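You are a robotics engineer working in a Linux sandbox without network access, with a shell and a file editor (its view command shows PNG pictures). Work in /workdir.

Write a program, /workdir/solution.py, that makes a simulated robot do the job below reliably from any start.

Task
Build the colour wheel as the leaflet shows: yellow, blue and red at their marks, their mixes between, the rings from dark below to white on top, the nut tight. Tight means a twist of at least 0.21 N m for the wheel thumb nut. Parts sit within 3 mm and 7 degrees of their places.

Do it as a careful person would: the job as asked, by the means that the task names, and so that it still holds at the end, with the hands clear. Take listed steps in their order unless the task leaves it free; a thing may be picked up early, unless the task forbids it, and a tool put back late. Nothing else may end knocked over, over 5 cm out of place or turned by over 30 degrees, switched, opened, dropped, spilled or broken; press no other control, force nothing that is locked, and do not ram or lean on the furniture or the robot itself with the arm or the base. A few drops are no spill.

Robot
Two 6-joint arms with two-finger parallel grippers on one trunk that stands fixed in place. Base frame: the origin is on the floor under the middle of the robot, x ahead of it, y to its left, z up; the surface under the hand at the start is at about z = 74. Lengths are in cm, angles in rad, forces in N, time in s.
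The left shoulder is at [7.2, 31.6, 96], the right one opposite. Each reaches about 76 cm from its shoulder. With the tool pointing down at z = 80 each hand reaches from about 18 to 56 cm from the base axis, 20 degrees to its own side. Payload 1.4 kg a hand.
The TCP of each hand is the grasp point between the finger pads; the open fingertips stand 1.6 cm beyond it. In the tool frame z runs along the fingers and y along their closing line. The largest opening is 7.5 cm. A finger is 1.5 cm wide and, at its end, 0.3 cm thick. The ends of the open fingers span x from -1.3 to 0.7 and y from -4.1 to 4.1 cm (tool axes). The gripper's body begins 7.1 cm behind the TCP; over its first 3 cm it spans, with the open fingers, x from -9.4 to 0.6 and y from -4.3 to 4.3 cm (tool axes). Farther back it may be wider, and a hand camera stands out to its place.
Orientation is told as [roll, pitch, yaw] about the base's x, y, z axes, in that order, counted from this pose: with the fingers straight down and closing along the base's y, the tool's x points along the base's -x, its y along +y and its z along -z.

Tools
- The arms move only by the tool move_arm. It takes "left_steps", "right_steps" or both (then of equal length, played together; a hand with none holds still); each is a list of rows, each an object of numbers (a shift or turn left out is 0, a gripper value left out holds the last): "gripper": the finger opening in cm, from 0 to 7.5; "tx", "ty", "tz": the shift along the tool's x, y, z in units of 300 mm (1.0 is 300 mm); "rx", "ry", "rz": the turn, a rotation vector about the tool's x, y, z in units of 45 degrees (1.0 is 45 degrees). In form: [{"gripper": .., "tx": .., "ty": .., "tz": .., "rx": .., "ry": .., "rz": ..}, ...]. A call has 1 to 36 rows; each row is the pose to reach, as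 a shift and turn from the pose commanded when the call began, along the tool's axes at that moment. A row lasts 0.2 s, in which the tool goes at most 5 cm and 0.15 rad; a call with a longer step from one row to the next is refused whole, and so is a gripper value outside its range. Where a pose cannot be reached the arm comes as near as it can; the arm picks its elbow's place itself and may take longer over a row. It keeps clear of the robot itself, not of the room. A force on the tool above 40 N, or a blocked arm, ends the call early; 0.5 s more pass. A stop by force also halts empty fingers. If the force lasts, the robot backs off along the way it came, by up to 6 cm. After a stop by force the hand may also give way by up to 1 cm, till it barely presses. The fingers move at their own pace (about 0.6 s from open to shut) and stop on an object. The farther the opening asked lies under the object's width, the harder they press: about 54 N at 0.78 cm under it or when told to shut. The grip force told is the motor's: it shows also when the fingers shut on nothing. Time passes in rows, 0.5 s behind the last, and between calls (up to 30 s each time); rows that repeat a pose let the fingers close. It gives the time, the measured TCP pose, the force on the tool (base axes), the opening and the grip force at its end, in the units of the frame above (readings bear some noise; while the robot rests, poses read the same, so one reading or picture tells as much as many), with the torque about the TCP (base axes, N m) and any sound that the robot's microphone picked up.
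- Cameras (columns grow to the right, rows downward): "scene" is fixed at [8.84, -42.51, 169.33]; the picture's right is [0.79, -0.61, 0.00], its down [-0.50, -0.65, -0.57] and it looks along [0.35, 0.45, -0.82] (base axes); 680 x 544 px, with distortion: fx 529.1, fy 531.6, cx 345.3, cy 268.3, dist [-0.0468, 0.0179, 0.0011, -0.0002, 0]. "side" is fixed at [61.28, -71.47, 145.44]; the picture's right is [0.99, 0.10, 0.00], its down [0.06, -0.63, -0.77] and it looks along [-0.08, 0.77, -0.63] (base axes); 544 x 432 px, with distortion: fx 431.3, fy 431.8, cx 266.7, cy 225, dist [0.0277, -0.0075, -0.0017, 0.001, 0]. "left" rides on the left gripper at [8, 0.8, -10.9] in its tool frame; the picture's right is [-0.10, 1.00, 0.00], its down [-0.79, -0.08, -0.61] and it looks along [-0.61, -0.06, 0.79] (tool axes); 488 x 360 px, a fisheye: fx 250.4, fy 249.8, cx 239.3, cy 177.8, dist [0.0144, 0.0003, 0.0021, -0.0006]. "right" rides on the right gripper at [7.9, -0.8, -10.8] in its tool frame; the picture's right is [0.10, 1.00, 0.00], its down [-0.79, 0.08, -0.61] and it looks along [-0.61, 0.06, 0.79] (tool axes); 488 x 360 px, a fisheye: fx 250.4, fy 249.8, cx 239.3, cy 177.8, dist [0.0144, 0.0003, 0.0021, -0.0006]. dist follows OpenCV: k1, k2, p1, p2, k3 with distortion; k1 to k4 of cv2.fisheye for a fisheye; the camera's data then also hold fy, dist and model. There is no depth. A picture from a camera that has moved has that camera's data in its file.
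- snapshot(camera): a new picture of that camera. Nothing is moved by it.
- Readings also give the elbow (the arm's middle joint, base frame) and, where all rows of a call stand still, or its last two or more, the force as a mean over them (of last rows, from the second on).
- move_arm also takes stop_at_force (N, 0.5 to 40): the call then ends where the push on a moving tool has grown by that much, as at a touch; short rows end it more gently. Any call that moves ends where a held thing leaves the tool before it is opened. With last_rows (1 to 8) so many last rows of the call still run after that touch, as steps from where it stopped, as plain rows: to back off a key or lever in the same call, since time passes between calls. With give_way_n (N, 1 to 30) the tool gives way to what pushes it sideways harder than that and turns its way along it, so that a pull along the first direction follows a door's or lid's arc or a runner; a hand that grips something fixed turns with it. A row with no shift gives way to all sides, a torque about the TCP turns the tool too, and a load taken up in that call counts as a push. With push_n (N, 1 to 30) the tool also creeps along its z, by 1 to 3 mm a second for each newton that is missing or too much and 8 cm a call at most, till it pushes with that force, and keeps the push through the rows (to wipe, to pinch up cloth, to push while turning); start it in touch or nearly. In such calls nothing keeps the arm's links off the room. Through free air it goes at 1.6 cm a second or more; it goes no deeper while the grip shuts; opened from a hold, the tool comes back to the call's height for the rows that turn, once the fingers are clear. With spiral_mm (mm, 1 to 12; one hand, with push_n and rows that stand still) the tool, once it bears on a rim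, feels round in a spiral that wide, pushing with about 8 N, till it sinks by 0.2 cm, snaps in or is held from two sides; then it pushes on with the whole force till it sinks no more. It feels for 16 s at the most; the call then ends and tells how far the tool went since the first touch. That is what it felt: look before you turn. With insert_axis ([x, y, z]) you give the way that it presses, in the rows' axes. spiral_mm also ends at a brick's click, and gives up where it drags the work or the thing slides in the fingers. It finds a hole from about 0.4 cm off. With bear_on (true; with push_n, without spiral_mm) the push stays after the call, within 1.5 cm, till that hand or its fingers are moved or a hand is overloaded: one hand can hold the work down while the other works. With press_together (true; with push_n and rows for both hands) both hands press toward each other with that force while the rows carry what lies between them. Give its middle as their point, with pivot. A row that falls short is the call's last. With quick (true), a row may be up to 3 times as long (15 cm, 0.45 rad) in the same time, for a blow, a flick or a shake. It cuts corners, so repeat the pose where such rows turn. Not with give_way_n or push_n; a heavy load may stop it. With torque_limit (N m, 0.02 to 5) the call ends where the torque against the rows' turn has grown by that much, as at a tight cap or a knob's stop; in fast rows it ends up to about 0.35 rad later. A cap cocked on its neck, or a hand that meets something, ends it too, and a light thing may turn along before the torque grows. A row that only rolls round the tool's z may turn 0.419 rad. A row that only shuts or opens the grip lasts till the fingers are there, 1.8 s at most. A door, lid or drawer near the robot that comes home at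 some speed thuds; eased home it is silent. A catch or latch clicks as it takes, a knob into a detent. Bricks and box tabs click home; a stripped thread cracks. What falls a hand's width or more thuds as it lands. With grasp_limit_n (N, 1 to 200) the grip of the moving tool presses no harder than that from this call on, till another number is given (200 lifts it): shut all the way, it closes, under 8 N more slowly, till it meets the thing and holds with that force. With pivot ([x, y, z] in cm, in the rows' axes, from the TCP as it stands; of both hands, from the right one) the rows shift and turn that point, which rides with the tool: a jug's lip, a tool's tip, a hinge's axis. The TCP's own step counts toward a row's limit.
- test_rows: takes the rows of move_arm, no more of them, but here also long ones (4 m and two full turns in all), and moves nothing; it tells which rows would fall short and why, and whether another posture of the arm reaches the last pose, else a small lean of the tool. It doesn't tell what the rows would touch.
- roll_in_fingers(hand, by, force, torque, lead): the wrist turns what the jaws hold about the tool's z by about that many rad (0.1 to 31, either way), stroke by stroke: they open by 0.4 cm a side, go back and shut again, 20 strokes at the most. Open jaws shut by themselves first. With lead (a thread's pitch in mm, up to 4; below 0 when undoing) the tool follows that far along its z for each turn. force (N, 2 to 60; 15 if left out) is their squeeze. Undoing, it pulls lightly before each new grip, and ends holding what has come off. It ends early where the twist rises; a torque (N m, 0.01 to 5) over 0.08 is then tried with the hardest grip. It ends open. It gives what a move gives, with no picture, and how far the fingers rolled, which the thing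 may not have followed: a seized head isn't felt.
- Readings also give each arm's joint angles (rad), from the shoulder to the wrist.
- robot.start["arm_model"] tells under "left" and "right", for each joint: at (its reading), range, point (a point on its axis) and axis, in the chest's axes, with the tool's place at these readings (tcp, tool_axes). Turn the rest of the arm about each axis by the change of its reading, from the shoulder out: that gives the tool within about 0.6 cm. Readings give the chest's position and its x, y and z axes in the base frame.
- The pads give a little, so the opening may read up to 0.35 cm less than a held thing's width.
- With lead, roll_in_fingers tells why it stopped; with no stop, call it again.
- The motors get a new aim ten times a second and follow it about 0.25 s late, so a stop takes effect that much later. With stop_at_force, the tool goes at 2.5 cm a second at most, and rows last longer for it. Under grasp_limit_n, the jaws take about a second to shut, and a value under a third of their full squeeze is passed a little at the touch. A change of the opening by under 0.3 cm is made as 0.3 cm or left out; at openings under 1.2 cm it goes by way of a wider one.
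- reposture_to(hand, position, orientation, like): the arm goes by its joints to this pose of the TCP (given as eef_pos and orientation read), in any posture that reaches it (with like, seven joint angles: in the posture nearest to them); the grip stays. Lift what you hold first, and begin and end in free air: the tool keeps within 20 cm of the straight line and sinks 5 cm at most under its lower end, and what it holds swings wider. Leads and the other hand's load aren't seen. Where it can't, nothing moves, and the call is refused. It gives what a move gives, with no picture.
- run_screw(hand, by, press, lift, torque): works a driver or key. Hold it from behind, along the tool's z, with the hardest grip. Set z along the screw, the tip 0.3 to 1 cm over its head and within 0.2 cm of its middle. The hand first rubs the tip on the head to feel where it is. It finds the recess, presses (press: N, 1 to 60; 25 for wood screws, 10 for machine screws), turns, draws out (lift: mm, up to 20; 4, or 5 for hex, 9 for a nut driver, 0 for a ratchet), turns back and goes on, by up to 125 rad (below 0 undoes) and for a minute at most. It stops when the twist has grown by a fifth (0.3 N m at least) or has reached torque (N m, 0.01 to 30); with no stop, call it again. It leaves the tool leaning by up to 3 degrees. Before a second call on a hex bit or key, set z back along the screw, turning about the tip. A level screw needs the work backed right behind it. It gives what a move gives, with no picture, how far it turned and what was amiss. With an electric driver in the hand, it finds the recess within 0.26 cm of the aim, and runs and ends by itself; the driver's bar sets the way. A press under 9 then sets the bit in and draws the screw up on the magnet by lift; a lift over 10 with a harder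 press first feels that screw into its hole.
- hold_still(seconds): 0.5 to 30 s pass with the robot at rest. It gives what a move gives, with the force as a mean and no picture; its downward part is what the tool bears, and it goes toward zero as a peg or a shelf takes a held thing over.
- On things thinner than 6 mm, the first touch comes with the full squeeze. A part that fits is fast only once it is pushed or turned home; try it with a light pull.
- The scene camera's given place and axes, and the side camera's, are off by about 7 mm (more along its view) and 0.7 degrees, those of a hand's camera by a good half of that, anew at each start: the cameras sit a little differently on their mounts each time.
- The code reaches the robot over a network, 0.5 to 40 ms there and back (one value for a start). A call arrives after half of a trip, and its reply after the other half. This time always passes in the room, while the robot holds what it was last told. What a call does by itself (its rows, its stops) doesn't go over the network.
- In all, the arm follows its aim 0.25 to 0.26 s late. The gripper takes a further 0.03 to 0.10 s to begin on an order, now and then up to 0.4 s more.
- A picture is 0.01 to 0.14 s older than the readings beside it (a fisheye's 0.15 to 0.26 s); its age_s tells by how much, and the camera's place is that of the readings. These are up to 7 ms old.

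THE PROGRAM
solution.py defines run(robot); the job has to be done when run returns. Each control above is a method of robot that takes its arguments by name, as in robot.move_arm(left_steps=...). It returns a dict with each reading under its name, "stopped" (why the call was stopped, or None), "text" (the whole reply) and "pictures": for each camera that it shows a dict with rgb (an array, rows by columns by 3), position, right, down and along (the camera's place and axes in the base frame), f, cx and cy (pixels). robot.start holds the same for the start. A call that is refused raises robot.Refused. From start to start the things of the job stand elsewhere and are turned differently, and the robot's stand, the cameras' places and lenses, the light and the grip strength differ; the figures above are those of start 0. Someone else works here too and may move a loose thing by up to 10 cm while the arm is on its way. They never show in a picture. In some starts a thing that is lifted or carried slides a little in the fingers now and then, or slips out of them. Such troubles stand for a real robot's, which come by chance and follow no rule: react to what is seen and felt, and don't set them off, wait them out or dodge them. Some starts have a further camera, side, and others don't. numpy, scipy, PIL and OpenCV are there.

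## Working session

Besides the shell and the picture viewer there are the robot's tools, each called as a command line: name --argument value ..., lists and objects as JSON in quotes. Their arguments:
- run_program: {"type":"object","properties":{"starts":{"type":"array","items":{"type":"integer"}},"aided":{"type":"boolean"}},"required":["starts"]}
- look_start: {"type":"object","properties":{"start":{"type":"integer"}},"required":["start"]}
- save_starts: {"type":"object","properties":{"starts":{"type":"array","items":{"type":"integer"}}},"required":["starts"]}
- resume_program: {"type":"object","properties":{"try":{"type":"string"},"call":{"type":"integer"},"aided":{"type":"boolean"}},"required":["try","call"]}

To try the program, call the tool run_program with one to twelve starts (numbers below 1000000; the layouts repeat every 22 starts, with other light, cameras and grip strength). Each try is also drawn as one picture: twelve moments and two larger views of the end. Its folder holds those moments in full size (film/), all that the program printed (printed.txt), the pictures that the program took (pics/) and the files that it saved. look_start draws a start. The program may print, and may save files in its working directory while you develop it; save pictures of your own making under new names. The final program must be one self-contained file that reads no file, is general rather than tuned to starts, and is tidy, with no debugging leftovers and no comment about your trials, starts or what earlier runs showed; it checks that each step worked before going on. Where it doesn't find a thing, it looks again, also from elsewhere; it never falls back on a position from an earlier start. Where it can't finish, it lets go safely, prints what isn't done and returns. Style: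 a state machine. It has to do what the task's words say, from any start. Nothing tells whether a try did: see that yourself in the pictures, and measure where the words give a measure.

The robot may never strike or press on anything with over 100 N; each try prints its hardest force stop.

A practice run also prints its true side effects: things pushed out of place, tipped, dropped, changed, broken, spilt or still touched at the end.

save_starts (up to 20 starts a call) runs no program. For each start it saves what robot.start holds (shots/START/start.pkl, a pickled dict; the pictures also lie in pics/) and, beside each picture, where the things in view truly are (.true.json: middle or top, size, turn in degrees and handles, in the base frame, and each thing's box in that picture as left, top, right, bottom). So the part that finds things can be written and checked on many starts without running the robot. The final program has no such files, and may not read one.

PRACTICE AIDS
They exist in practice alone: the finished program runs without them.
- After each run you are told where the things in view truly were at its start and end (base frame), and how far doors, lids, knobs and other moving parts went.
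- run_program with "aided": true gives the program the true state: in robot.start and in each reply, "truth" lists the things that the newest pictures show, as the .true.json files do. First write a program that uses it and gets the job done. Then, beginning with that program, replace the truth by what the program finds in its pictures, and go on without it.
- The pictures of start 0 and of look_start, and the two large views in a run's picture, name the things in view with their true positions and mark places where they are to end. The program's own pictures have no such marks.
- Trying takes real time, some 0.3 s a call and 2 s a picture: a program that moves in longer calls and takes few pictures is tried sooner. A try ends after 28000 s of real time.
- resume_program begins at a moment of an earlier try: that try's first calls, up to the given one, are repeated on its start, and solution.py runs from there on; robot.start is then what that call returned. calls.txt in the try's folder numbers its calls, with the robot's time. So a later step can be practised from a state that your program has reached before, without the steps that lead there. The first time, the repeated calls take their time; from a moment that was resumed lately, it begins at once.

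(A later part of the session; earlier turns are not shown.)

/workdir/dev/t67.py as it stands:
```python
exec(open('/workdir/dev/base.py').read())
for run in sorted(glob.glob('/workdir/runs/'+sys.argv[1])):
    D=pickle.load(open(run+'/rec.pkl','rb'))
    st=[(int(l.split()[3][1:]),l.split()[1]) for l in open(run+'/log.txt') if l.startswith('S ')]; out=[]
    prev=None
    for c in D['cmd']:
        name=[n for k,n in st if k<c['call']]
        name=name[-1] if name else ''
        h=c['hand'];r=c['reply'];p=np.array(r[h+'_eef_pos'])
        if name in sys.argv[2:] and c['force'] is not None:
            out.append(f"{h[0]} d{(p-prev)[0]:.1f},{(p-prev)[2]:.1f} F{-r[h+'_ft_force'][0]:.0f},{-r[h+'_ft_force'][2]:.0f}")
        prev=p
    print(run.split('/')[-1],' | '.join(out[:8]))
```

run_program --starts '[5,14,26,31]' --aided true

```text
start 5: the program ran to its end; ended at 2417 s after 856 calls; force stops 0; side effects: none; picture: runs/046_start5/film.png
truly, at the start (base frame, cm): wheel base middle [54.0, 6.0, 80.8], turned -90.0 degrees; yellow colour block middle [53.5, 34.6, 76.1], turned -130.0 degrees; lime colour block middle [43.5, -38.0, 75.8], turned -127.0 degrees; green colour block middle [39.6, 27.5, 76.1], turned -105.0 degrees; teal colour block middle [47.9, -12.1, 76.1], turned 71.0 degrees; blue colour block middle [52.6, 45.4, 76.1], turned -5.0 degrees; indigo colour block middle [35.2, -30.8, 74.9], turned -139.0 degrees; violet colour block middle [72.2, 40.7, 75.9], turned -155.0 degrees; magenta colour block middle [69.4, -18.4, 76.1], turned 74.0 degrees; red colour block middle [34.3, -19.9, 74.9], turned -114.0 degrees; vermilion colour block middle [70.8, 23.2, 76.1], turned 101.0 degrees; orange colour block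 middle [68.1, -28.2, 76.1], turned -152.0 degrees; amber colour block middle [43.1, 50.0, 75.7], turned -100.0 degrees; black tone ring middle [62.0, -14.0, 76.0], turned -90.0 degrees; umber tone ring middle [53.0, 26.0, 76.0], turned -90.0 degrees; ochre tone ring middle [52.3, -34.4, 76.0], turned 171.0 degrees
truly, at the end (base frame, cm): wheel base middle [44.7, 6.0, 80.8], turned -88.0 degrees; yellow colour block middle [53.6, 6.3, 77.9], turned -88.0 degrees; lime colour block middle [51.9, 2.1, 77.9], turned -118.0 degrees; green colour block middle [49.2, -1.2, 77.9], turned 32.0 degrees; teal colour block middle [45.0, -2.2, 77.9], turned -178.0 degrees; blue colour block middle [40.5, -1.8, 77.9], turned 151.0 degrees; indigo colour block middle [37.8, 1.6, 77.9], turned 122.0 degrees; violet colour block middle [36.2, 5.7, 77.9], turned 92.0 degrees; magenta colour block middle [37.5, 9.8, 77.9], turned 62.0 degrees; red colour block middle [40.1, 13.5, 77.9], turned 32.0 degrees; vermilion colour block middle [44.4, 14.1, 77.9], turned -178.0 degrees; orange colour block middle [48.8, 13.5, 77.9], turned -28.0 degrees; amber colour block middle [51.7, 10.3, 77.9], turned 122.0 degrees; black tone ring middle [44.7, 6.0, 77.8], turned -116.0 degrees; umber tone ring middle [44.8, 6.0, 79.4], turned -107.0 degrees; ochre tone ring middle [44.7, 5.9, 81.0], turned 95.0 degrees
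Not done: these parts are not fitted: nut
Not done: the wheel is not back in its place.

start 14: the program ran to its end; ended at 2578 s after 1032 calls; force stops 0; side effects: none; picture: runs/046_start14/film.png
truly, at the start (base frame, cm): wheel base middle [54.0, -4.0, 80.8], turned -90.0 degrees; yellow colour block middle [53.5, 24.6, 76.1], turned -130.0 degrees; lime colour block middle [35.3, -32.6, 74.9], turned 93.0 degrees; green colour block middle [38.7, 37.0, 75.9], turned 6.0 degrees; teal colour block middle [43.8, -22.3, 76.1], turned -63.0 degrees; blue colour block middle [34.6, 28.5, 74.9], turned 128.0 degrees; indigo colour block middle [45.6, -36.1, 76.1], turned -100.0 degrees; violet colour block middle [71.1, 27.1, 76.1], turned 101.0 degrees; magenta colour block middle [59.6, -46.0, 76.1], turned -172.0 degrees; red colour block middle [35.4, -21.1, 74.9], turned -96.0 degrees; vermilion colour block middle [64.8, 13.9, 76.1], turned 25.0 degrees; orange colour block middle [69.9, -22.8, 76.1], turned -99.0 degrees; amber colour block middle [35.4, 18.9, 74.9], turned -139.0 degrees; black tone ring middle [62.0, -22.1, 76.0], turned -120.0 degrees; umber tone ring middle [53.0, 16.0, 76.0], turned -90.0 degrees; ochre tone ring middle [53.0, -42.0, 76.0], turned -90.0 degrees
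truly, at the end (base frame, cm): wheel base middle [51.3, -5.3, 80.8], turned -93.0 degrees; yellow colour block middle [60.1, -5.7, 77.9], turned -92.0 degrees; lime colour block middle [58.1, -9.7, 77.9], turned -122.0 degrees; green colour block middle [55.2, -12.8, 77.9], turned -153.0 degrees; teal colour block middle [50.9, -13.4, 77.9], turned 177.0 degrees; blue colour block middle [46.5, -12.8, 77.9], turned 147.0 degrees; indigo colour block middle [44.0, -9.0, 77.9], turned -63.0 degrees; violet colour block middle [42.8, -4.9, 77.9], turned 86.0 degrees; magenta colour block middle [44.5, -0.9, 77.9], turned 58.0 degrees; red colour block middle [47.3, 2.6, 77.9], turned 25.0 degrees; vermilion colour block middle [51.7, 2.9, 77.9], turned -2.0 degrees; orange colour block middle [55.9, 1.9, 77.9], turned -32.0 degrees; amber colour block middle [58.5, -1.5, 77.9], turned -63.0 degrees; black tone ring middle [51.3, -5.3, 77.8], turned -108.0 degrees; umber tone ring middle [51.3, -5.2, 79.4], turned -161.0 degrees; ochre tone ring middle [51.3, -5.2, 81.0], turned -50.0 degrees

start 26: the program ran to its end; ended at 1209 s after 430 calls; force stops 0; side effects: none; picture: runs/046_start26/film.png
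truly, at the start (base frame, cm): wheel base middle [54.4, 5.6, 80.8], turned -90.0 degrees; yellow colour block middle [54.1, 34.2, 76.1], turned -130.0 degrees; lime colour block middle [39.9, -36.4, 76.1], turned 135.0 degrees; green colour block middle [37.5, 28.5, 75.5], turned -118.0 degrees; teal colour block middle [53.3, -14.4, 76.1], turned -99.0 degrees; blue colour block middle [53.2, 47.3, 76.1], turned 24.0 degrees; indigo colour block middle [35.3, -27.4, 74.9], turned 66.0 degrees; violet colour block middle [62.8, 25.6, 76.1], turned -68.0 degrees; magenta colour block middle [69.7, -35.2, 76.1], turned -21.0 degrees; red colour block middle [41.2, -13.9, 76.1], turned -81.0 degrees; vermilion colour block middle [66.6, 36.6, 76.1], turned 77.0 degrees; orange colour block middle [64.5, -26.8, 76.1], turned -136.0 degrees; amber colour block middle [34.6, 42.6, 74.9], turned -109.0 degrees; black tone ring middle [62.1, -13.5, 76.0], turned 23.0 degrees; umber tone ring middle [53.5, 25.6, 76.0], turned -90.0 degrees; ochre tone ring middle [52.5, -36.4, 76.0], turned 42.0 degrees
truly, at the end (base frame, cm): wheel base middle [44.4, 5.7, 80.8], turned -88.0 degrees; yellow colour block middle [53.2, 6.0, 77.9], turned -88.0 degrees; lime colour block middle [43.9, 4.0, 79.0], turned 176.0 degrees; green colour block middle [48.9, -1.5, 77.9], turned -147.0 degrees; teal colour block middle [44.7, -2.4, 77.9], turned -178.0 degrees; blue colour block middle [40.3, -2.1, 77.9], turned 152.0 degrees; indigo colour block middle [37.5, 1.4, 77.9], turned 122.0 degrees; violet colour block middle [35.9, 5.4, 77.9], turned 92.0 degrees; magenta colour block middle [69.4, -35.2, 76.1], turned -21.0 degrees; red colour block middle [39.7, 13.2, 77.9],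 turned 33.0 degrees; vermilion colour block middle [66.3, 36.6, 76.1], turned 77.0 degrees; orange colour block middle [48.4, 13.2, 77.9], turned -27.0 degrees; amber colour block middle [34.6, 42.6, 74.9], turned -109.0 degrees; black tone ring middle [61.8, -13.4, 76.0], turned 23.0 degrees; umber tone ring middle [53.2, 25.6, 76.0], turned -90.0 degrees; ochre tone ring middle [52.2, -36.4, 76.0], turned 42.0 degrees
Not done: these parts are not fitted: lime, amber, vermilion, magenta, black, umber, ochre, sand, white, nut
Not done: the wheel is not back in its place.

start 31: the program ran to its end; ended at 2233 s after 806 calls; force stops 0; side effects: none; picture: runs/046_start31/film.png
truly, at the start (base frame, cm): wheel base middle [54.0, 11.0, 80.8], turned -90.0 degrees; yellow colour block middle [35.2, 30.5, 74.9], turned 74.0 degrees; lime colour block middle [44.8, -31.9, 76.1], turned -15.0 degrees; green colour block middle [36.1, 42.1, 74.9], turned 23.0 degrees; teal colour block middle [33.9, -10.0, 74.9], turned -142.0 degrees; blue colour block middle [51.7, 41.4, 76.1], turned -89.0 degrees; indigo colour block middle [35.7, -18.4, 74.9], turned 117.0 degrees; violet colour block middle [61.7, 40.5, 76.1], turned -24.0 degrees; magenta colour block middle [70.6, -20.2, 76.1], turned -84.0 degrees; red colour block middle [43.9, -10.6, 76.1], turned -166.0 degrees; vermilion colour block middle [71.2, 43.5, 76.1], turned -101.0 degrees; orange colour block middle [68.4, -27.5, 76.1], turned 89.0 degrees; amber colour block middle [40.8, 53.3, 76.1], turned -156.0 degrees; black tone ring middle [62.0, -9.0, 76.0], turned -90.0 degrees; umber tone ring middle [53.0, 31.0, 76.0], turned -90.0 degrees; ochre tone ring middle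 [51.7, -31.8, 76.0], turned 177.0 degrees
truly, at the end (base frame, cm): wheel base middle [43.9, 11.1, 80.8], turned -88.0 degrees; yellow colour block middle [52.7, 11.4, 77.9], turned -89.0 degrees; lime colour block middle [51.0, 7.2, 77.9], turned -119.0 degrees; green colour block middle [48.3, 3.9, 77.9], turned -149.0 degrees; teal colour block middle [44.1, 3.0, 77.9], turned 2.0 degrees; blue colour block middle [39.6, 3.3, 77.9], turned 150.0 degrees; indigo colour block middle [36.9, 6.8, 77.9], turned -59.0 degrees; violet colour block middle [35.4, 10.9, 77.9], turned 91.0 degrees; magenta colour block middle [36.7, 15.0, 77.9], turned -118.0 degrees; red colour block middle [39.2, 18.6, 77.9], turned 32.0 degrees; vermilion colour block middle [43.6, 19.2, 77.9], turned 3.0 degrees; orange colour block middle [47.9, 18.6, 77.9], turned -29.0 degrees; amber colour block middle [50.8, 15.4, 77.9], turned -59.0 degrees; black tone ring middle [43.8, 11.1, 77.8], turned -61.0 degrees; umber tone ring middle [43.9, 11.1, 79.4], turned -141.0 degrees; ochre tone ring middle [43.0, 6.6, 79.2], turned 171.0 degrees
Not done: these parts are not fitted: ochre, sand, white, nut
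Not done: the wheel is not back in its place.
```

```bash
cd /workdir; for r in 5 14 26 31; do echo == $r; grep -E "DROP|ONWHEEL|REPLY|DRAG|^S (pick|survey|regrasp|set_down|make_room)" runs/046_start$r/log.txt | awk '/DROP/{f=1} f' | sed -e "s/'name': '[a-z ]*', //; s/'size[^]]*], //" | cut -c1-190 | grep -v "^S pick" | awk '{k=substr($0,1,12); if(k==last){n++; if(n>1) next} else n=0; last=k; print}' | head -48; done
```

```text
== 5
DROP green [-1.21 -0.53  5.39]
   #90 ONWHEEL green (array([40.36,  5.3 , 78.59]), 'tilt26') 1s [{'centre': [40.4, 4.7, 78.8], 'yaw': -16.0, 'tilt': 152, 'foot_top_z': [76.4, 81.1]}]
DROP indigo [ 1.59 -9.05  5.35]
   #102 ONWHEEL indigo (array([44.01, -4.23, 79.03]), 'tilt85') 6s [{'centre': [44.3, -5.1, 79.9], 'yaw': 120.0, 'tilt': 85, 'foot_top_z': [77.0, 82.8]}]
   DRAG [44.2  -4.4  79.52] tilt84 plan None ('right', 'lean15', 'roll-1', 'room5.8', array([-4.41, -2.76,  0.  ]))
   #114 ONWHEEL indigo (array([41.45, -8.7 , 77.06]), 'tilt87') 3s [{'centre': [41.5, -9.0, 77.2], 'yaw': 157.0, 'tilt': 90, 'foot_top_z': [74.2, 80.3]}]
   DRAG [41.48 -8.24 77.25] tilt89 plan None ('right', 'lean5', 'roll-1', 'room6.6', array([-2.03, -4.79,  0.  ]))
S set_down teal c323 t888 a1 
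  REPLY move_arm stopped in row 11 (right hand): the held thing left the tool; the commanded pose is now the measured one []
   #136 ONWHEEL teal None 0s [{'centre': [43.0, -16.6, 76.1], 'yaw': 110.0, 'tilt': 0, 'foot_top_z': [75.2, 77.0]}]
   #138 ONWHEEL teal None 0s [{'centre': [43.0, -16.6, 76.1], 'yaw': 110.0, 'tilt': 0, 'foot_top_z': [75.2, 77.0]}]
S survey teal c347 t947 a4 
DROP teal [-9.86 -3.41  5.65]
   #144 ONWHEEL teal (array([35.07,  3.42, 79.66]), 'tilt1') 1s [{'centre': [35.2, 2.7, 79.7], 'yaw': -179.0, 'tilt': 0, 'foot_top_z': [78.8, 80.6]}]
DROP lime [-9.24 -0.07  6.86]
   #157 ONWHEEL lime (array([35.98,  6.32, 79.5 ]), 'tilt0') 1s [{'centre': [36.1, 5.6, 79.7], 'yaw': -121.0, 'tilt': 0, 'foot_top_z': [78.8, 80.6]}]
S set_down amber c430 t1186 a1 
DROP amber [8.64 3.63 7.67]
   #173 ONWHEEL amber (array([55.89, 19.64, 76.15]), 'tilt0') 3s [{'centre': [55.9, 18.9, 76.1], 'yaw': 38.0, 'tilt': 180, 'foot_top_z': [75.2, 77.0]}]
S set_down amber c457 t1257 a4 
S set_down vermilion c492 t1351 a1 
DROP vermilion [-5.44  9.15  5.09]
   #196 ONWHEEL vermilion None 0s [{'centre': [35.1, 21.4, 74.9], 'yaw': 41.0, 'tilt': 180, 'foot_top_z': [74.0, 75.8]}]
   #198 ONWHEEL vermilion None 0s [{'centre': [35.1, 21.4, 74.9], 'yaw': 41.0, 'tilt': 180, 'foot_top_z': [74.0, 75.8]}]
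S survey vermilion c513 t1405 a3 
S set_down magenta c545 t1498 a1 
DROP magenta [  2.26 -10.66   4.58]
   #216 ONWHEEL magenta (array([47.1 , -5.49, 78.32]), 'tilt38') 1s [{'centre': [47.0, -5.7, 79.0], 'yaw': 56.0, 'tilt': 39, 'foot_top_z': [76.4, 81.6]}]
DROP black [-5.18 -2.47 12.65]
  REPLY move_arm None ['heard: thud']
   #241 ONWHEEL black (array([41.02,  4.96, 77.76]), 'tilt0') 1s [{'centre': [41.2, 4.3, 77.8], 'yaw': -60.0, 'tilt': 180, 'foot_top_z': [77.0, 78.6]}]
DROP umber [-7.01 -1.33 12.16]
  REPLY move_arm None ['heard: thud']
   #255 ONWHEEL umber (array([37.3 ,  4.88, 79.47]), 'tilt0') 0s [{'centre': [37.4, 4.2, 79.6], 'yaw': -114.0, 'tilt': 0, 'foot_top_z': [78.8, 80.4]}]
DROP ochre [ 2.82  0.17 12.79]
   #268 ONWHEEL ochre (array([49.4 ,  8.13, 78.93]), 'tilt34') 2s [{'centre': [49.5, 7.4, 79.0], 'yaw': -9.0, 'tilt': 138, 'foot_top_z': [76.6, 81.5]}]
DROP sand [-6.94  0.93 12.96]
  REPLY move_arm None ['heard: thud']
   #282 ONWHEEL sand None 3s []
   #284 ONWHEEL sand (array([35.5 , 10.62, 79.36]), 'tilt1') 4s []
DROP white [-3.64  0.65 11.71]
   #296 ONWHEEL white (array([34.74,  1.44, 79.  ]), 'tilt85') 5s []
   #302 ONWHEEL white (array([39.84,  7.69, 79.06]), 'tilt41') 6s []
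DROP nut [-2.33 -5.47 10.04]
   #318 ONWHEEL nut (array([44.52,  2.88, 78.49]), 'tilt87') 4s []
   DRAG [44.54  2.99 78.58] tilt81 plan None None
S make_room nut c780 t2134 a3 
   DRAG [44.72  3.13 78.58] tilt81 plan None None
== 14
DROP green [-1.92  8.25  4.28]
   #97 ONWHEEL green (array([40.99,  5.56, 79.6 ]), 'tilt0') 1s [{'centre': [42.4, 4.2, 79.7], 'yaw': -154.0, 'tilt': 0, 'foot_top_z': [78.8, 80.6]}]
DROP indigo [ 0.6  -1.1   4.38]
   #111 ONWHEEL indigo (array([45.71, -6.34, 79.01]), 'tilt90') 6s [{'centre': [47.0, -7.6, 79.0], 'yaw': 20.0, 'tilt': 90, 'foot_top_z': [76.0, 82.1]}]
   DRAG [45.71 -6.25 78.99] tilt90 plan None ('right', 'lean30', 'roll34', 'room14.1', array([ 1.84, -4.86,  0.  ]))
S set_down indigo c320 t886 a4 
DROP teal [ 3.49 -1.35  4.11]
   #135 ONWHEEL teal (array([46.49, -4.03, 77.63]), 'tilt0') 1s [{'centre': [47.9, -5.3, 77.9], 'yaw': 176.0, 'tilt': 0, 'foot_top_z': [77.0, 78.8]}]
DROP lime [ 1.59 -9.05  5.35]
   #149 ONWHEEL lime (array([ 44.48, -12.49,  79.52]), 'tilt0') 1s [{'centre': [45.7, -13.7, 79.7], 'yaw': -125.0, 'tilt': 0, 'foot_top_z': [78.8, 80.6]}]
S set_down amber c433 t1181 a1 
DROP amber [-9.86 -3.41  5.65]
   #165 ONWHEEL amber (array([33.29, -6.53, 79.5 ]), 'tilt1') 4s [{'centre': [34.7, -7.9, 79.7], 'yaw': -63.0, 'tilt': 0, 'foot_top_z': [78.8, 80.6]}]
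DROP vermilion [8.64 3.63 7.67]
   #177 ONWHEEL vermilion (array([51.39,  1.32, 79.57]), 'tilt1') 1s [{'centre': [52.6, -0.1, 79.7], 'yaw': -3.0, 'tilt': 0, 'foot_top_z': [78.8, 80.6]}]
S set_down magenta c527 t1424 a1 
DROP magenta [-5.44  9.15  5.09]
   #199 ONWHEEL magenta (array([37.51,  6.22, 79.49]), 'tilt0') 1s [{'centre': [38.9, 4.9, 79.7], 'yaw': 55.0, 'tilt': 0, 'foot_top_z': [78.8, 80.6]}]
DROP black [ 4.98  0.28 10.73]
   #226 ONWHEEL black (array([41.13, -5.73, 77.77]), 'tilt0') 1s [{'centre': [42.4, -7.1, 77.8], 'yaw': -79.0, 'tilt': 180, 'foot_top_z': [77.0, 78.6]}]
DROP umber [-0.37 -3.29 11.45]
   #238 ONWHEEL umber (array([43.3 , -7.03, 77.73]), 'tilt0') 0s [{'centre': [44.2, -7.7, 78.7], 'yaw': -130.0, 'tilt': 28, 'foot_top_z': [76.6, 80.9]}]
DROP ochre [ 1.87  0.38 12.2 ]
   #253 ONWHEEL ochre (array([51.35, -3.13, 79.45]), 'tilt0') 2s [{'centre': [52.6, -4.4, 79.6], 'yaw': -55.0, 'tilt': 180, 'foot_top_z': [78.8, 80.4]}]
DROP sand [ 4.09  7.38 10.45]
   #267 ONWHEEL sand None 4s []
   #269 ONWHEEL sand None 5s []
S survey sand c697 t1856 a2 
   #275 ONWHEEL sand (array([47.14,  4.35, 79.44]), 'tilt0') 5s []
DROP white [-0.11 -3.3  12.2 ]
   #289 ONWHEEL white (array([42.63, -7.71, 78.92]), 'tilt33') 5s []
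DROP nut [ 1.7  -8.02  9.58]
   #303 ONWHEEL nut (array([ 44.84, -10.52,  79.26]), 'tilt1') 3s []
  REPLY move_arm stopped in row 11 (right hand): the arm was blocked (hand on something outside); the commanded pose is now the measured one []
  REPLY move_arm stopped in row 12 (right hand): the arm was blocked (hand on something outside); the commanded pose is now the measured one []
== 26
DROP green [4.66 3.01 5.64]
   #87 ONWHEEL green (array([45.74, 10.82, 79.04]), 'tilt90') 3s [{'centre': [46.8, 8.2, 79.1], 'yaw': -66.0, 'tilt': 90, 'foot_top_z': [75.8, 82.4]}]
   DRAG [45.7  10.8  79.06] tilt90 plan None ('left', 'lean30', 'roll-33', 'room16.4', array([ 4.75,  2.12, -0.  ]))
S set_down green c246 t644 a4 
DROP indigo [  2.33 -11.29   5.35]
   #108 ONWHEEL indigo None 1s [{'centre': [49.9, -7.2, 77.3], 'yaw': 90.0, 'tilt': 44, 'foot_top_z': [74.5, 80.0]}]
   #110 ONWHEEL indigo None 1s [{'centre': [49.9, -7.2, 77.3], 'yaw': 90.0, 'tilt': 44, 'foot_top_z': [74.5, 80.0]}]
S survey indigo c287 t762 a2 
DROP teal [ 4.3  -4.39  5.52]
   #125 ONWHEEL teal (array([47.6 ,  4.6 , 78.86]), 'tilt48') 4s [{'centre': [48.8, 2.1, 79.1], 'yaw': 180.0, 'tilt': 48, 'foot_top_z': [77.0, 81.1]}]
S set_down teal c336 t919 a3 
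DROP lime [-1.3  -0.47  7.27]
   #145 ONWHEEL lime (array([42.76,  6.61, 78.86]), 'tilt90') 3s [{'centre': [43.9, 4.0, 79.0], 'yaw': 176.0, 'tilt': 90, 'foot_top_z': [76.0, 82.1]}]
   DRAG [42.78  6.6  78.96] tilt90 plan None None
S make_room lime c379 t1026 a3 
   DRAG [42.77  6.6  78.96] tilt90 plan None None
S make_room lime c381 t1031 a4 
   DRAG [42.71  6.62 78.94] tilt90 plan None None
S make_room lime c383 t1038 a5 
   DRAG [42.74  6.48 78.94] tilt90 plan None None
S make_room lime c385 t1042 a6 
   DRAG [42.69  6.62 79.39] tilt90 plan None None
S make_room lime c388 t1054 a7 
   DRAG [42.59  6.7  78.95] tilt90 plan None None
S make_room lime c391 t1066 a8 
   DRAG [42.79  6.63 78.98] tilt90 plan None None
S make_room lime c394 t1079 a9 
   DRAG [42.77  6.39 78.95] tilt90 plan None None
S make_room lime c397 t1090 a10 
   DRAG [42.86  6.53 78.94] tilt90 plan None None
S make_room lime c399 t1095 a11 
   DRAG [42.97  6.36 78.95] tilt89 plan None None
S make_room lime c401 t1100 a12 
   DRAG [42.73  6.23 79.42] tilt86 plan None None
S make_room lime c404 t1112 a13 
   DRAG [42.24  6.26 79.31] tilt87 plan None None
S make_room lime c406 t1117 a14 
   DRAG [42.58  6.58 78.99] tilt89 plan None None
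S make_room lime c409 t1130 a15 
   DRAG [42.68  6.7  78.97] tilt90 plan None None
S make_room lime c411 t1137 a16 
   DRAG [42.61  6.62 78.97] tilt90 plan None None
S make_room lime c413 t1144 a17 
   DRAG [42.64  6.64 78.93] tilt90 plan None None
S make_room lime c416 t1156 a18 
   DRAG [42.64  6.64 78.95] tilt89 plan None None
S make_room lime c418 t1161 a19 
   DRAG [42.68  6.62 78.94] tilt90 plan None None
== 31
DROP green [  2.33 -11.29   5.35]
   #85 ONWHEEL green (array([45.54,  0.06, 77.89]), 'tilt1') 1s [{'centre': [46.1, -0.3, 77.9], 'yaw': -148.0, 'tilt': 0, 'foot_top_z': [77.0, 78.8]}]
S set_down green c242 t651 a3 
DROP indigo [ 1.11 -9.77  5.66]
   #107 ONWHEEL indigo (array([43.29, -0.53, 77.76]), 'tilt0') 1s [{'centre': [43.6, -0.6, 77.9], 'yaw': 93.0, 'tilt': 180, 'foot_top_z': [77.0, 78.8]}]
S set_down indigo c302 t822 a5 
DROP teal [-10.44  -2.3    4.32]
   #126 ONWHEEL teal None 0s [{'centre': [27.9, 5.8, 76.0], 'yaw': -101.0, 'tilt': 90, 'foot_top_z': [73.0, 79.1]}]
   #128 ONWHEEL teal None 0s [{'centre': [27.9, 5.8, 76.0], 'yaw': -101.0, 'tilt': 90, 'foot_top_z': [73.0, 79.1]}]
S survey teal c342 t932 a2 
   DRAG [27.38  5.92 76.06] tilt89 plan None ('right', 'lean5', 'roll-36', 'room7.4', array([-5.12,  0.91, -0.  ]))
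S set_down teal c365 t1025 a4 
S set_down lime c398 t1115 a1 
DROP lime [-5.44  6.52  7.53]
   #160 ONWHEEL lime None 1s [{'centre': [38.3, 17.9, 79.7], 'yaw': -121.0, 'tilt': 0, 'foot_top_z': [78.8, 80.6]}]
   #162 ONWHEEL lime (array([37.97, 18.04, 79.64]), 'tilt0') 1s [{'centre': [38.3, 17.9, 79.7], 'yaw': -121.0, 'tilt': 0, 'foot_top_z': [78.8, 80.6]}]
S set_down amber c450 t1254 a1 
DROP amber [-2.71  9.77  5.89]
   #178 ONWHEEL amber (array([44.07, 22.86, 77.88]), 'tilt41') 4s [{'centre': [43.6, 22.4, 78.9], 'yaw': -51.0, 'tilt': 90, 'foot_top_z': [77.0, 80.9]}]
   DRAG [43.24 22.68 78.85] tilt90 plan None ('left', 'lean5', 'roll0', 'room8.4', array([-4.05, -3.26, -0.  ]))
   DRAG [43.01 21.61 78.85] tilt90 plan None ('left', 'lean5', 'roll0', 'room9.6', array([-1.97, -4.81,  0.  ]))
S set_down amber c501 t1401 a7 
   DRAG [70.45 43.83 76.1 ] tilt0 plan 10.9 ('left', 'lean46', 'roll38', 'room1.7', array([-7.24, -1.94,  0.  ]))
S set_down vermilion c554 t1544 a2 
DROP vermilion [6.58 5.31 5.03]
   #220 ONWHEEL vermilion (array([50.02, 16.39, 79.5 ]), 'tilt0') 0s [{'centre': [50.5, 16.0, 79.7], 'yaw': 3.0, 'tilt': 0, 'foot_top_z': [78.8, 80.6]}]
   DRAG [ 69.97 -20.18  76.1 ] tilt0 plan 11.0 ('right', 'lean46', 'roll0', 'room1.7', array([-6.28, -1.68,  0.  ]))
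S set_down magenta c613 t1693 a2 
DROP magenta [-10.45  -1.84   7.94]
   #238 ONWHEEL magenta None 0s [{'centre': [27.5, 11.4, 75.9], 'yaw': 72.0, 'tilt': 90, 'foot_top_z': [74.0, 77.9]}]
   #240 ONWHEEL magenta None 2s [{'centre': [27.5, 11.4, 75.9], 'yaw': 72.0, 'tilt': 90, 'foot_top_z': [74.0, 77.9]}]
S survey magenta c636 t1760 a4 
   DRAG [27.03 11.57 75.99] tilt89 plan None ('left', 'lean5', 'roll35', 'room12.5', array([-4.95,  1.58, -0.  ]))
DROP black [-6.6  -2.68 10.23]
   #274 ONWHEEL black (array([35.36,  7.8 , 79.45]), 'tilt0') 1s [{'centre': [35.9, 7.7, 79.6], 'yaw': -63.0, 'tilt': 0, 'foot_top_z': [78.8, 80.4]}]
DROP umber [ 3.22  5.59 11.41]
   #286 ONWHEEL umber (array([45.85, 17.33, 79.58]), 'tilt0') 0s [{'centre': [46.2, 17.1, 79.6], 'yaw': -126.0, 'tilt': 0, 'foot_top_z': [78.8, 80.4]}]
DROP ochre [-0.17 -5.57  9.66]
   #298 ONWHEEL ochre (array([42.55,  6.65, 78.9 ]), 'tilt90') 2s [{'centre': [43.0, 6.6, 79.2], 'yaw': 171.0, 'tilt': 90, 'foot_top_z': [76.1, 82.3]}]
   DRAG [42.82  6.59 79.12] tilt89 plan None None
S make_room ochre c761 t2091 a3 
   DRAG [43.    6.58 79.12] tilt90 plan None None
S make_room ochre c763 t2095 a4 
   DRAG [42.8   6.9  79.13] tilt89 plan None None
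S make_room ochre c765 t2102 a5 
   DRAG [42.7   6.54 79.12] tilt90 plan None None
S make_room ochre c768 t2114 a6 
   DRAG [42.82  6.52 79.12] tilt90 plan None None
```

```bash
cd /workdir; awk '/S return_wheel/{f=1} f{print}' runs/046_start14/log.txt | cut -c1-170 | head -90;  python dev/t67.py '046_start14' return_wheel
```

```text
S return_wheel None c1009 t2525 a1 
  c1010 r n12 at [42.68 -2.59 88.07] miss [-0.06  0.26  0.03  0.    0.25  0.17] op7.49 tw-0.08
   #331 wheel 0.68/398 [-0.07 -0.    0.09  0.01  0.17 -0.36] 
  c1012 r n11 at [42.46 -2.65 81.12] miss [-0.22  0.2  -0.01 -0.19  0.16  0.68] op7.49 tw-0.04
  c1013 grip (0,) op4.29 58.2
  c1014 r n5 at [44.69 -3.88 81.17] miss [-0.28 -1.02  0.05 -1.87  2.47 -0.78] F [12.   -0.06  5.71] op4.29 tw0.04
   #332 wheel 0.73/337 [-0.02 -0.04  0.16 -0.06 -0.29 -0.53] 
  REPLY move_arm stopped in row 11 (right hand): the arm was blocked (hand on something outside); the commanded pose is now the measured one []
  c1016 r n6 at [46.72 -4.55 81.22] miss [-0.53 -1.98  0.1  -2.47  3.48 -0.85] F [11.9   1.57 14.25] op4.29 tw0.09
S recover None c1016 t2541 a2 
  c1017 r n1 at [46.57 -4.47 81.17] miss [-0.15  0.08 -0.05 -0.1   0.16  0.17] op4.29 tw0.00
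  c1018 grip (5.79,) op5.77 0.1
  c1019 r n7 at [46.86 -4.44 85.42] miss [ 0.24  0.05  0.22  0.35 -0.68 -0.09] op5.77 tw0.00
S choose None c1019 t2546 a2 
S return_wheel None c1019 t2546 a3 
  RESYNC right
  c1021 r n13 at [46.6  -4.31 88.06] miss [-0.06  0.24  0.02  0.06 -0.08  0.07] op7.49 tw0.09
   #333 wheel 0.66/352 [-0.14  0.17  0.11 -0.19  0.19  0.28] 
  c1023 r n11 at [46.55 -4.39 81.27] miss [ 0.01 -0.02  0.13  0.12 -0.09 -0.32] op7.49 tw0.02
  c1024 grip (0,) op4.25 57.9
  c1025 r n5 at [46.86 -4.62 81.19] miss [-1.9  -0.84  0.04 -2.45  4.83 -1.04] F [11.61  3.04  5.25] op4.25 tw-0.31
   #334 wheel 0.71/319 [-0.05 -0.1   0.16  0.18 -0.25  0.38] 
  REPLY move_arm stopped in row 12 (right hand): the arm was blocked (hand on something outside); the commanded pose is now the measured one []
  c1027 r n8 at [49.65 -4.33 81.26] miss [-1.29 -1.26  0.11 -2.4   4.39 -0.12] F [11.4   3.73 14.25] op4.25 tw0.10
S recover None c1027 t2564 a4 
  c1028 r n1 at [49.6  -4.36 81.14] miss [-0.05 -0.03 -0.12 -0.09  0.16 -0.  ] op4.25 tw0.02
  c1029 grip (5.75,) op5.73 0.1
  c1030 r n7 at [49.75 -4.21 84.98] miss [ 0.15  0.15 -0.16  0.22 -0.49  0.08] op5.73 tw0.00
S choose None c1030 t2570 a4 
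S withdraw None c1030 t2570 a5 
  RESYNC right
  c1032 r n29 at [ 23.01 -50.88 100.23] miss [ 0.01  0.12  0.23 -0.47 -0.17  0.06] op7.45 tw0.01
END {'calls': 1032, 'pics': 243, 't': 2577.9, 'states': 299, 'last': 242, 'inner': 0, 'ho': 784}
046_start14 r d2.4,0.2 F8,7 | r d1.8,-0.0 F-4,5 | r d0.6,0.1 F14,4 | r d2.6,-0.0 F-2,4
```

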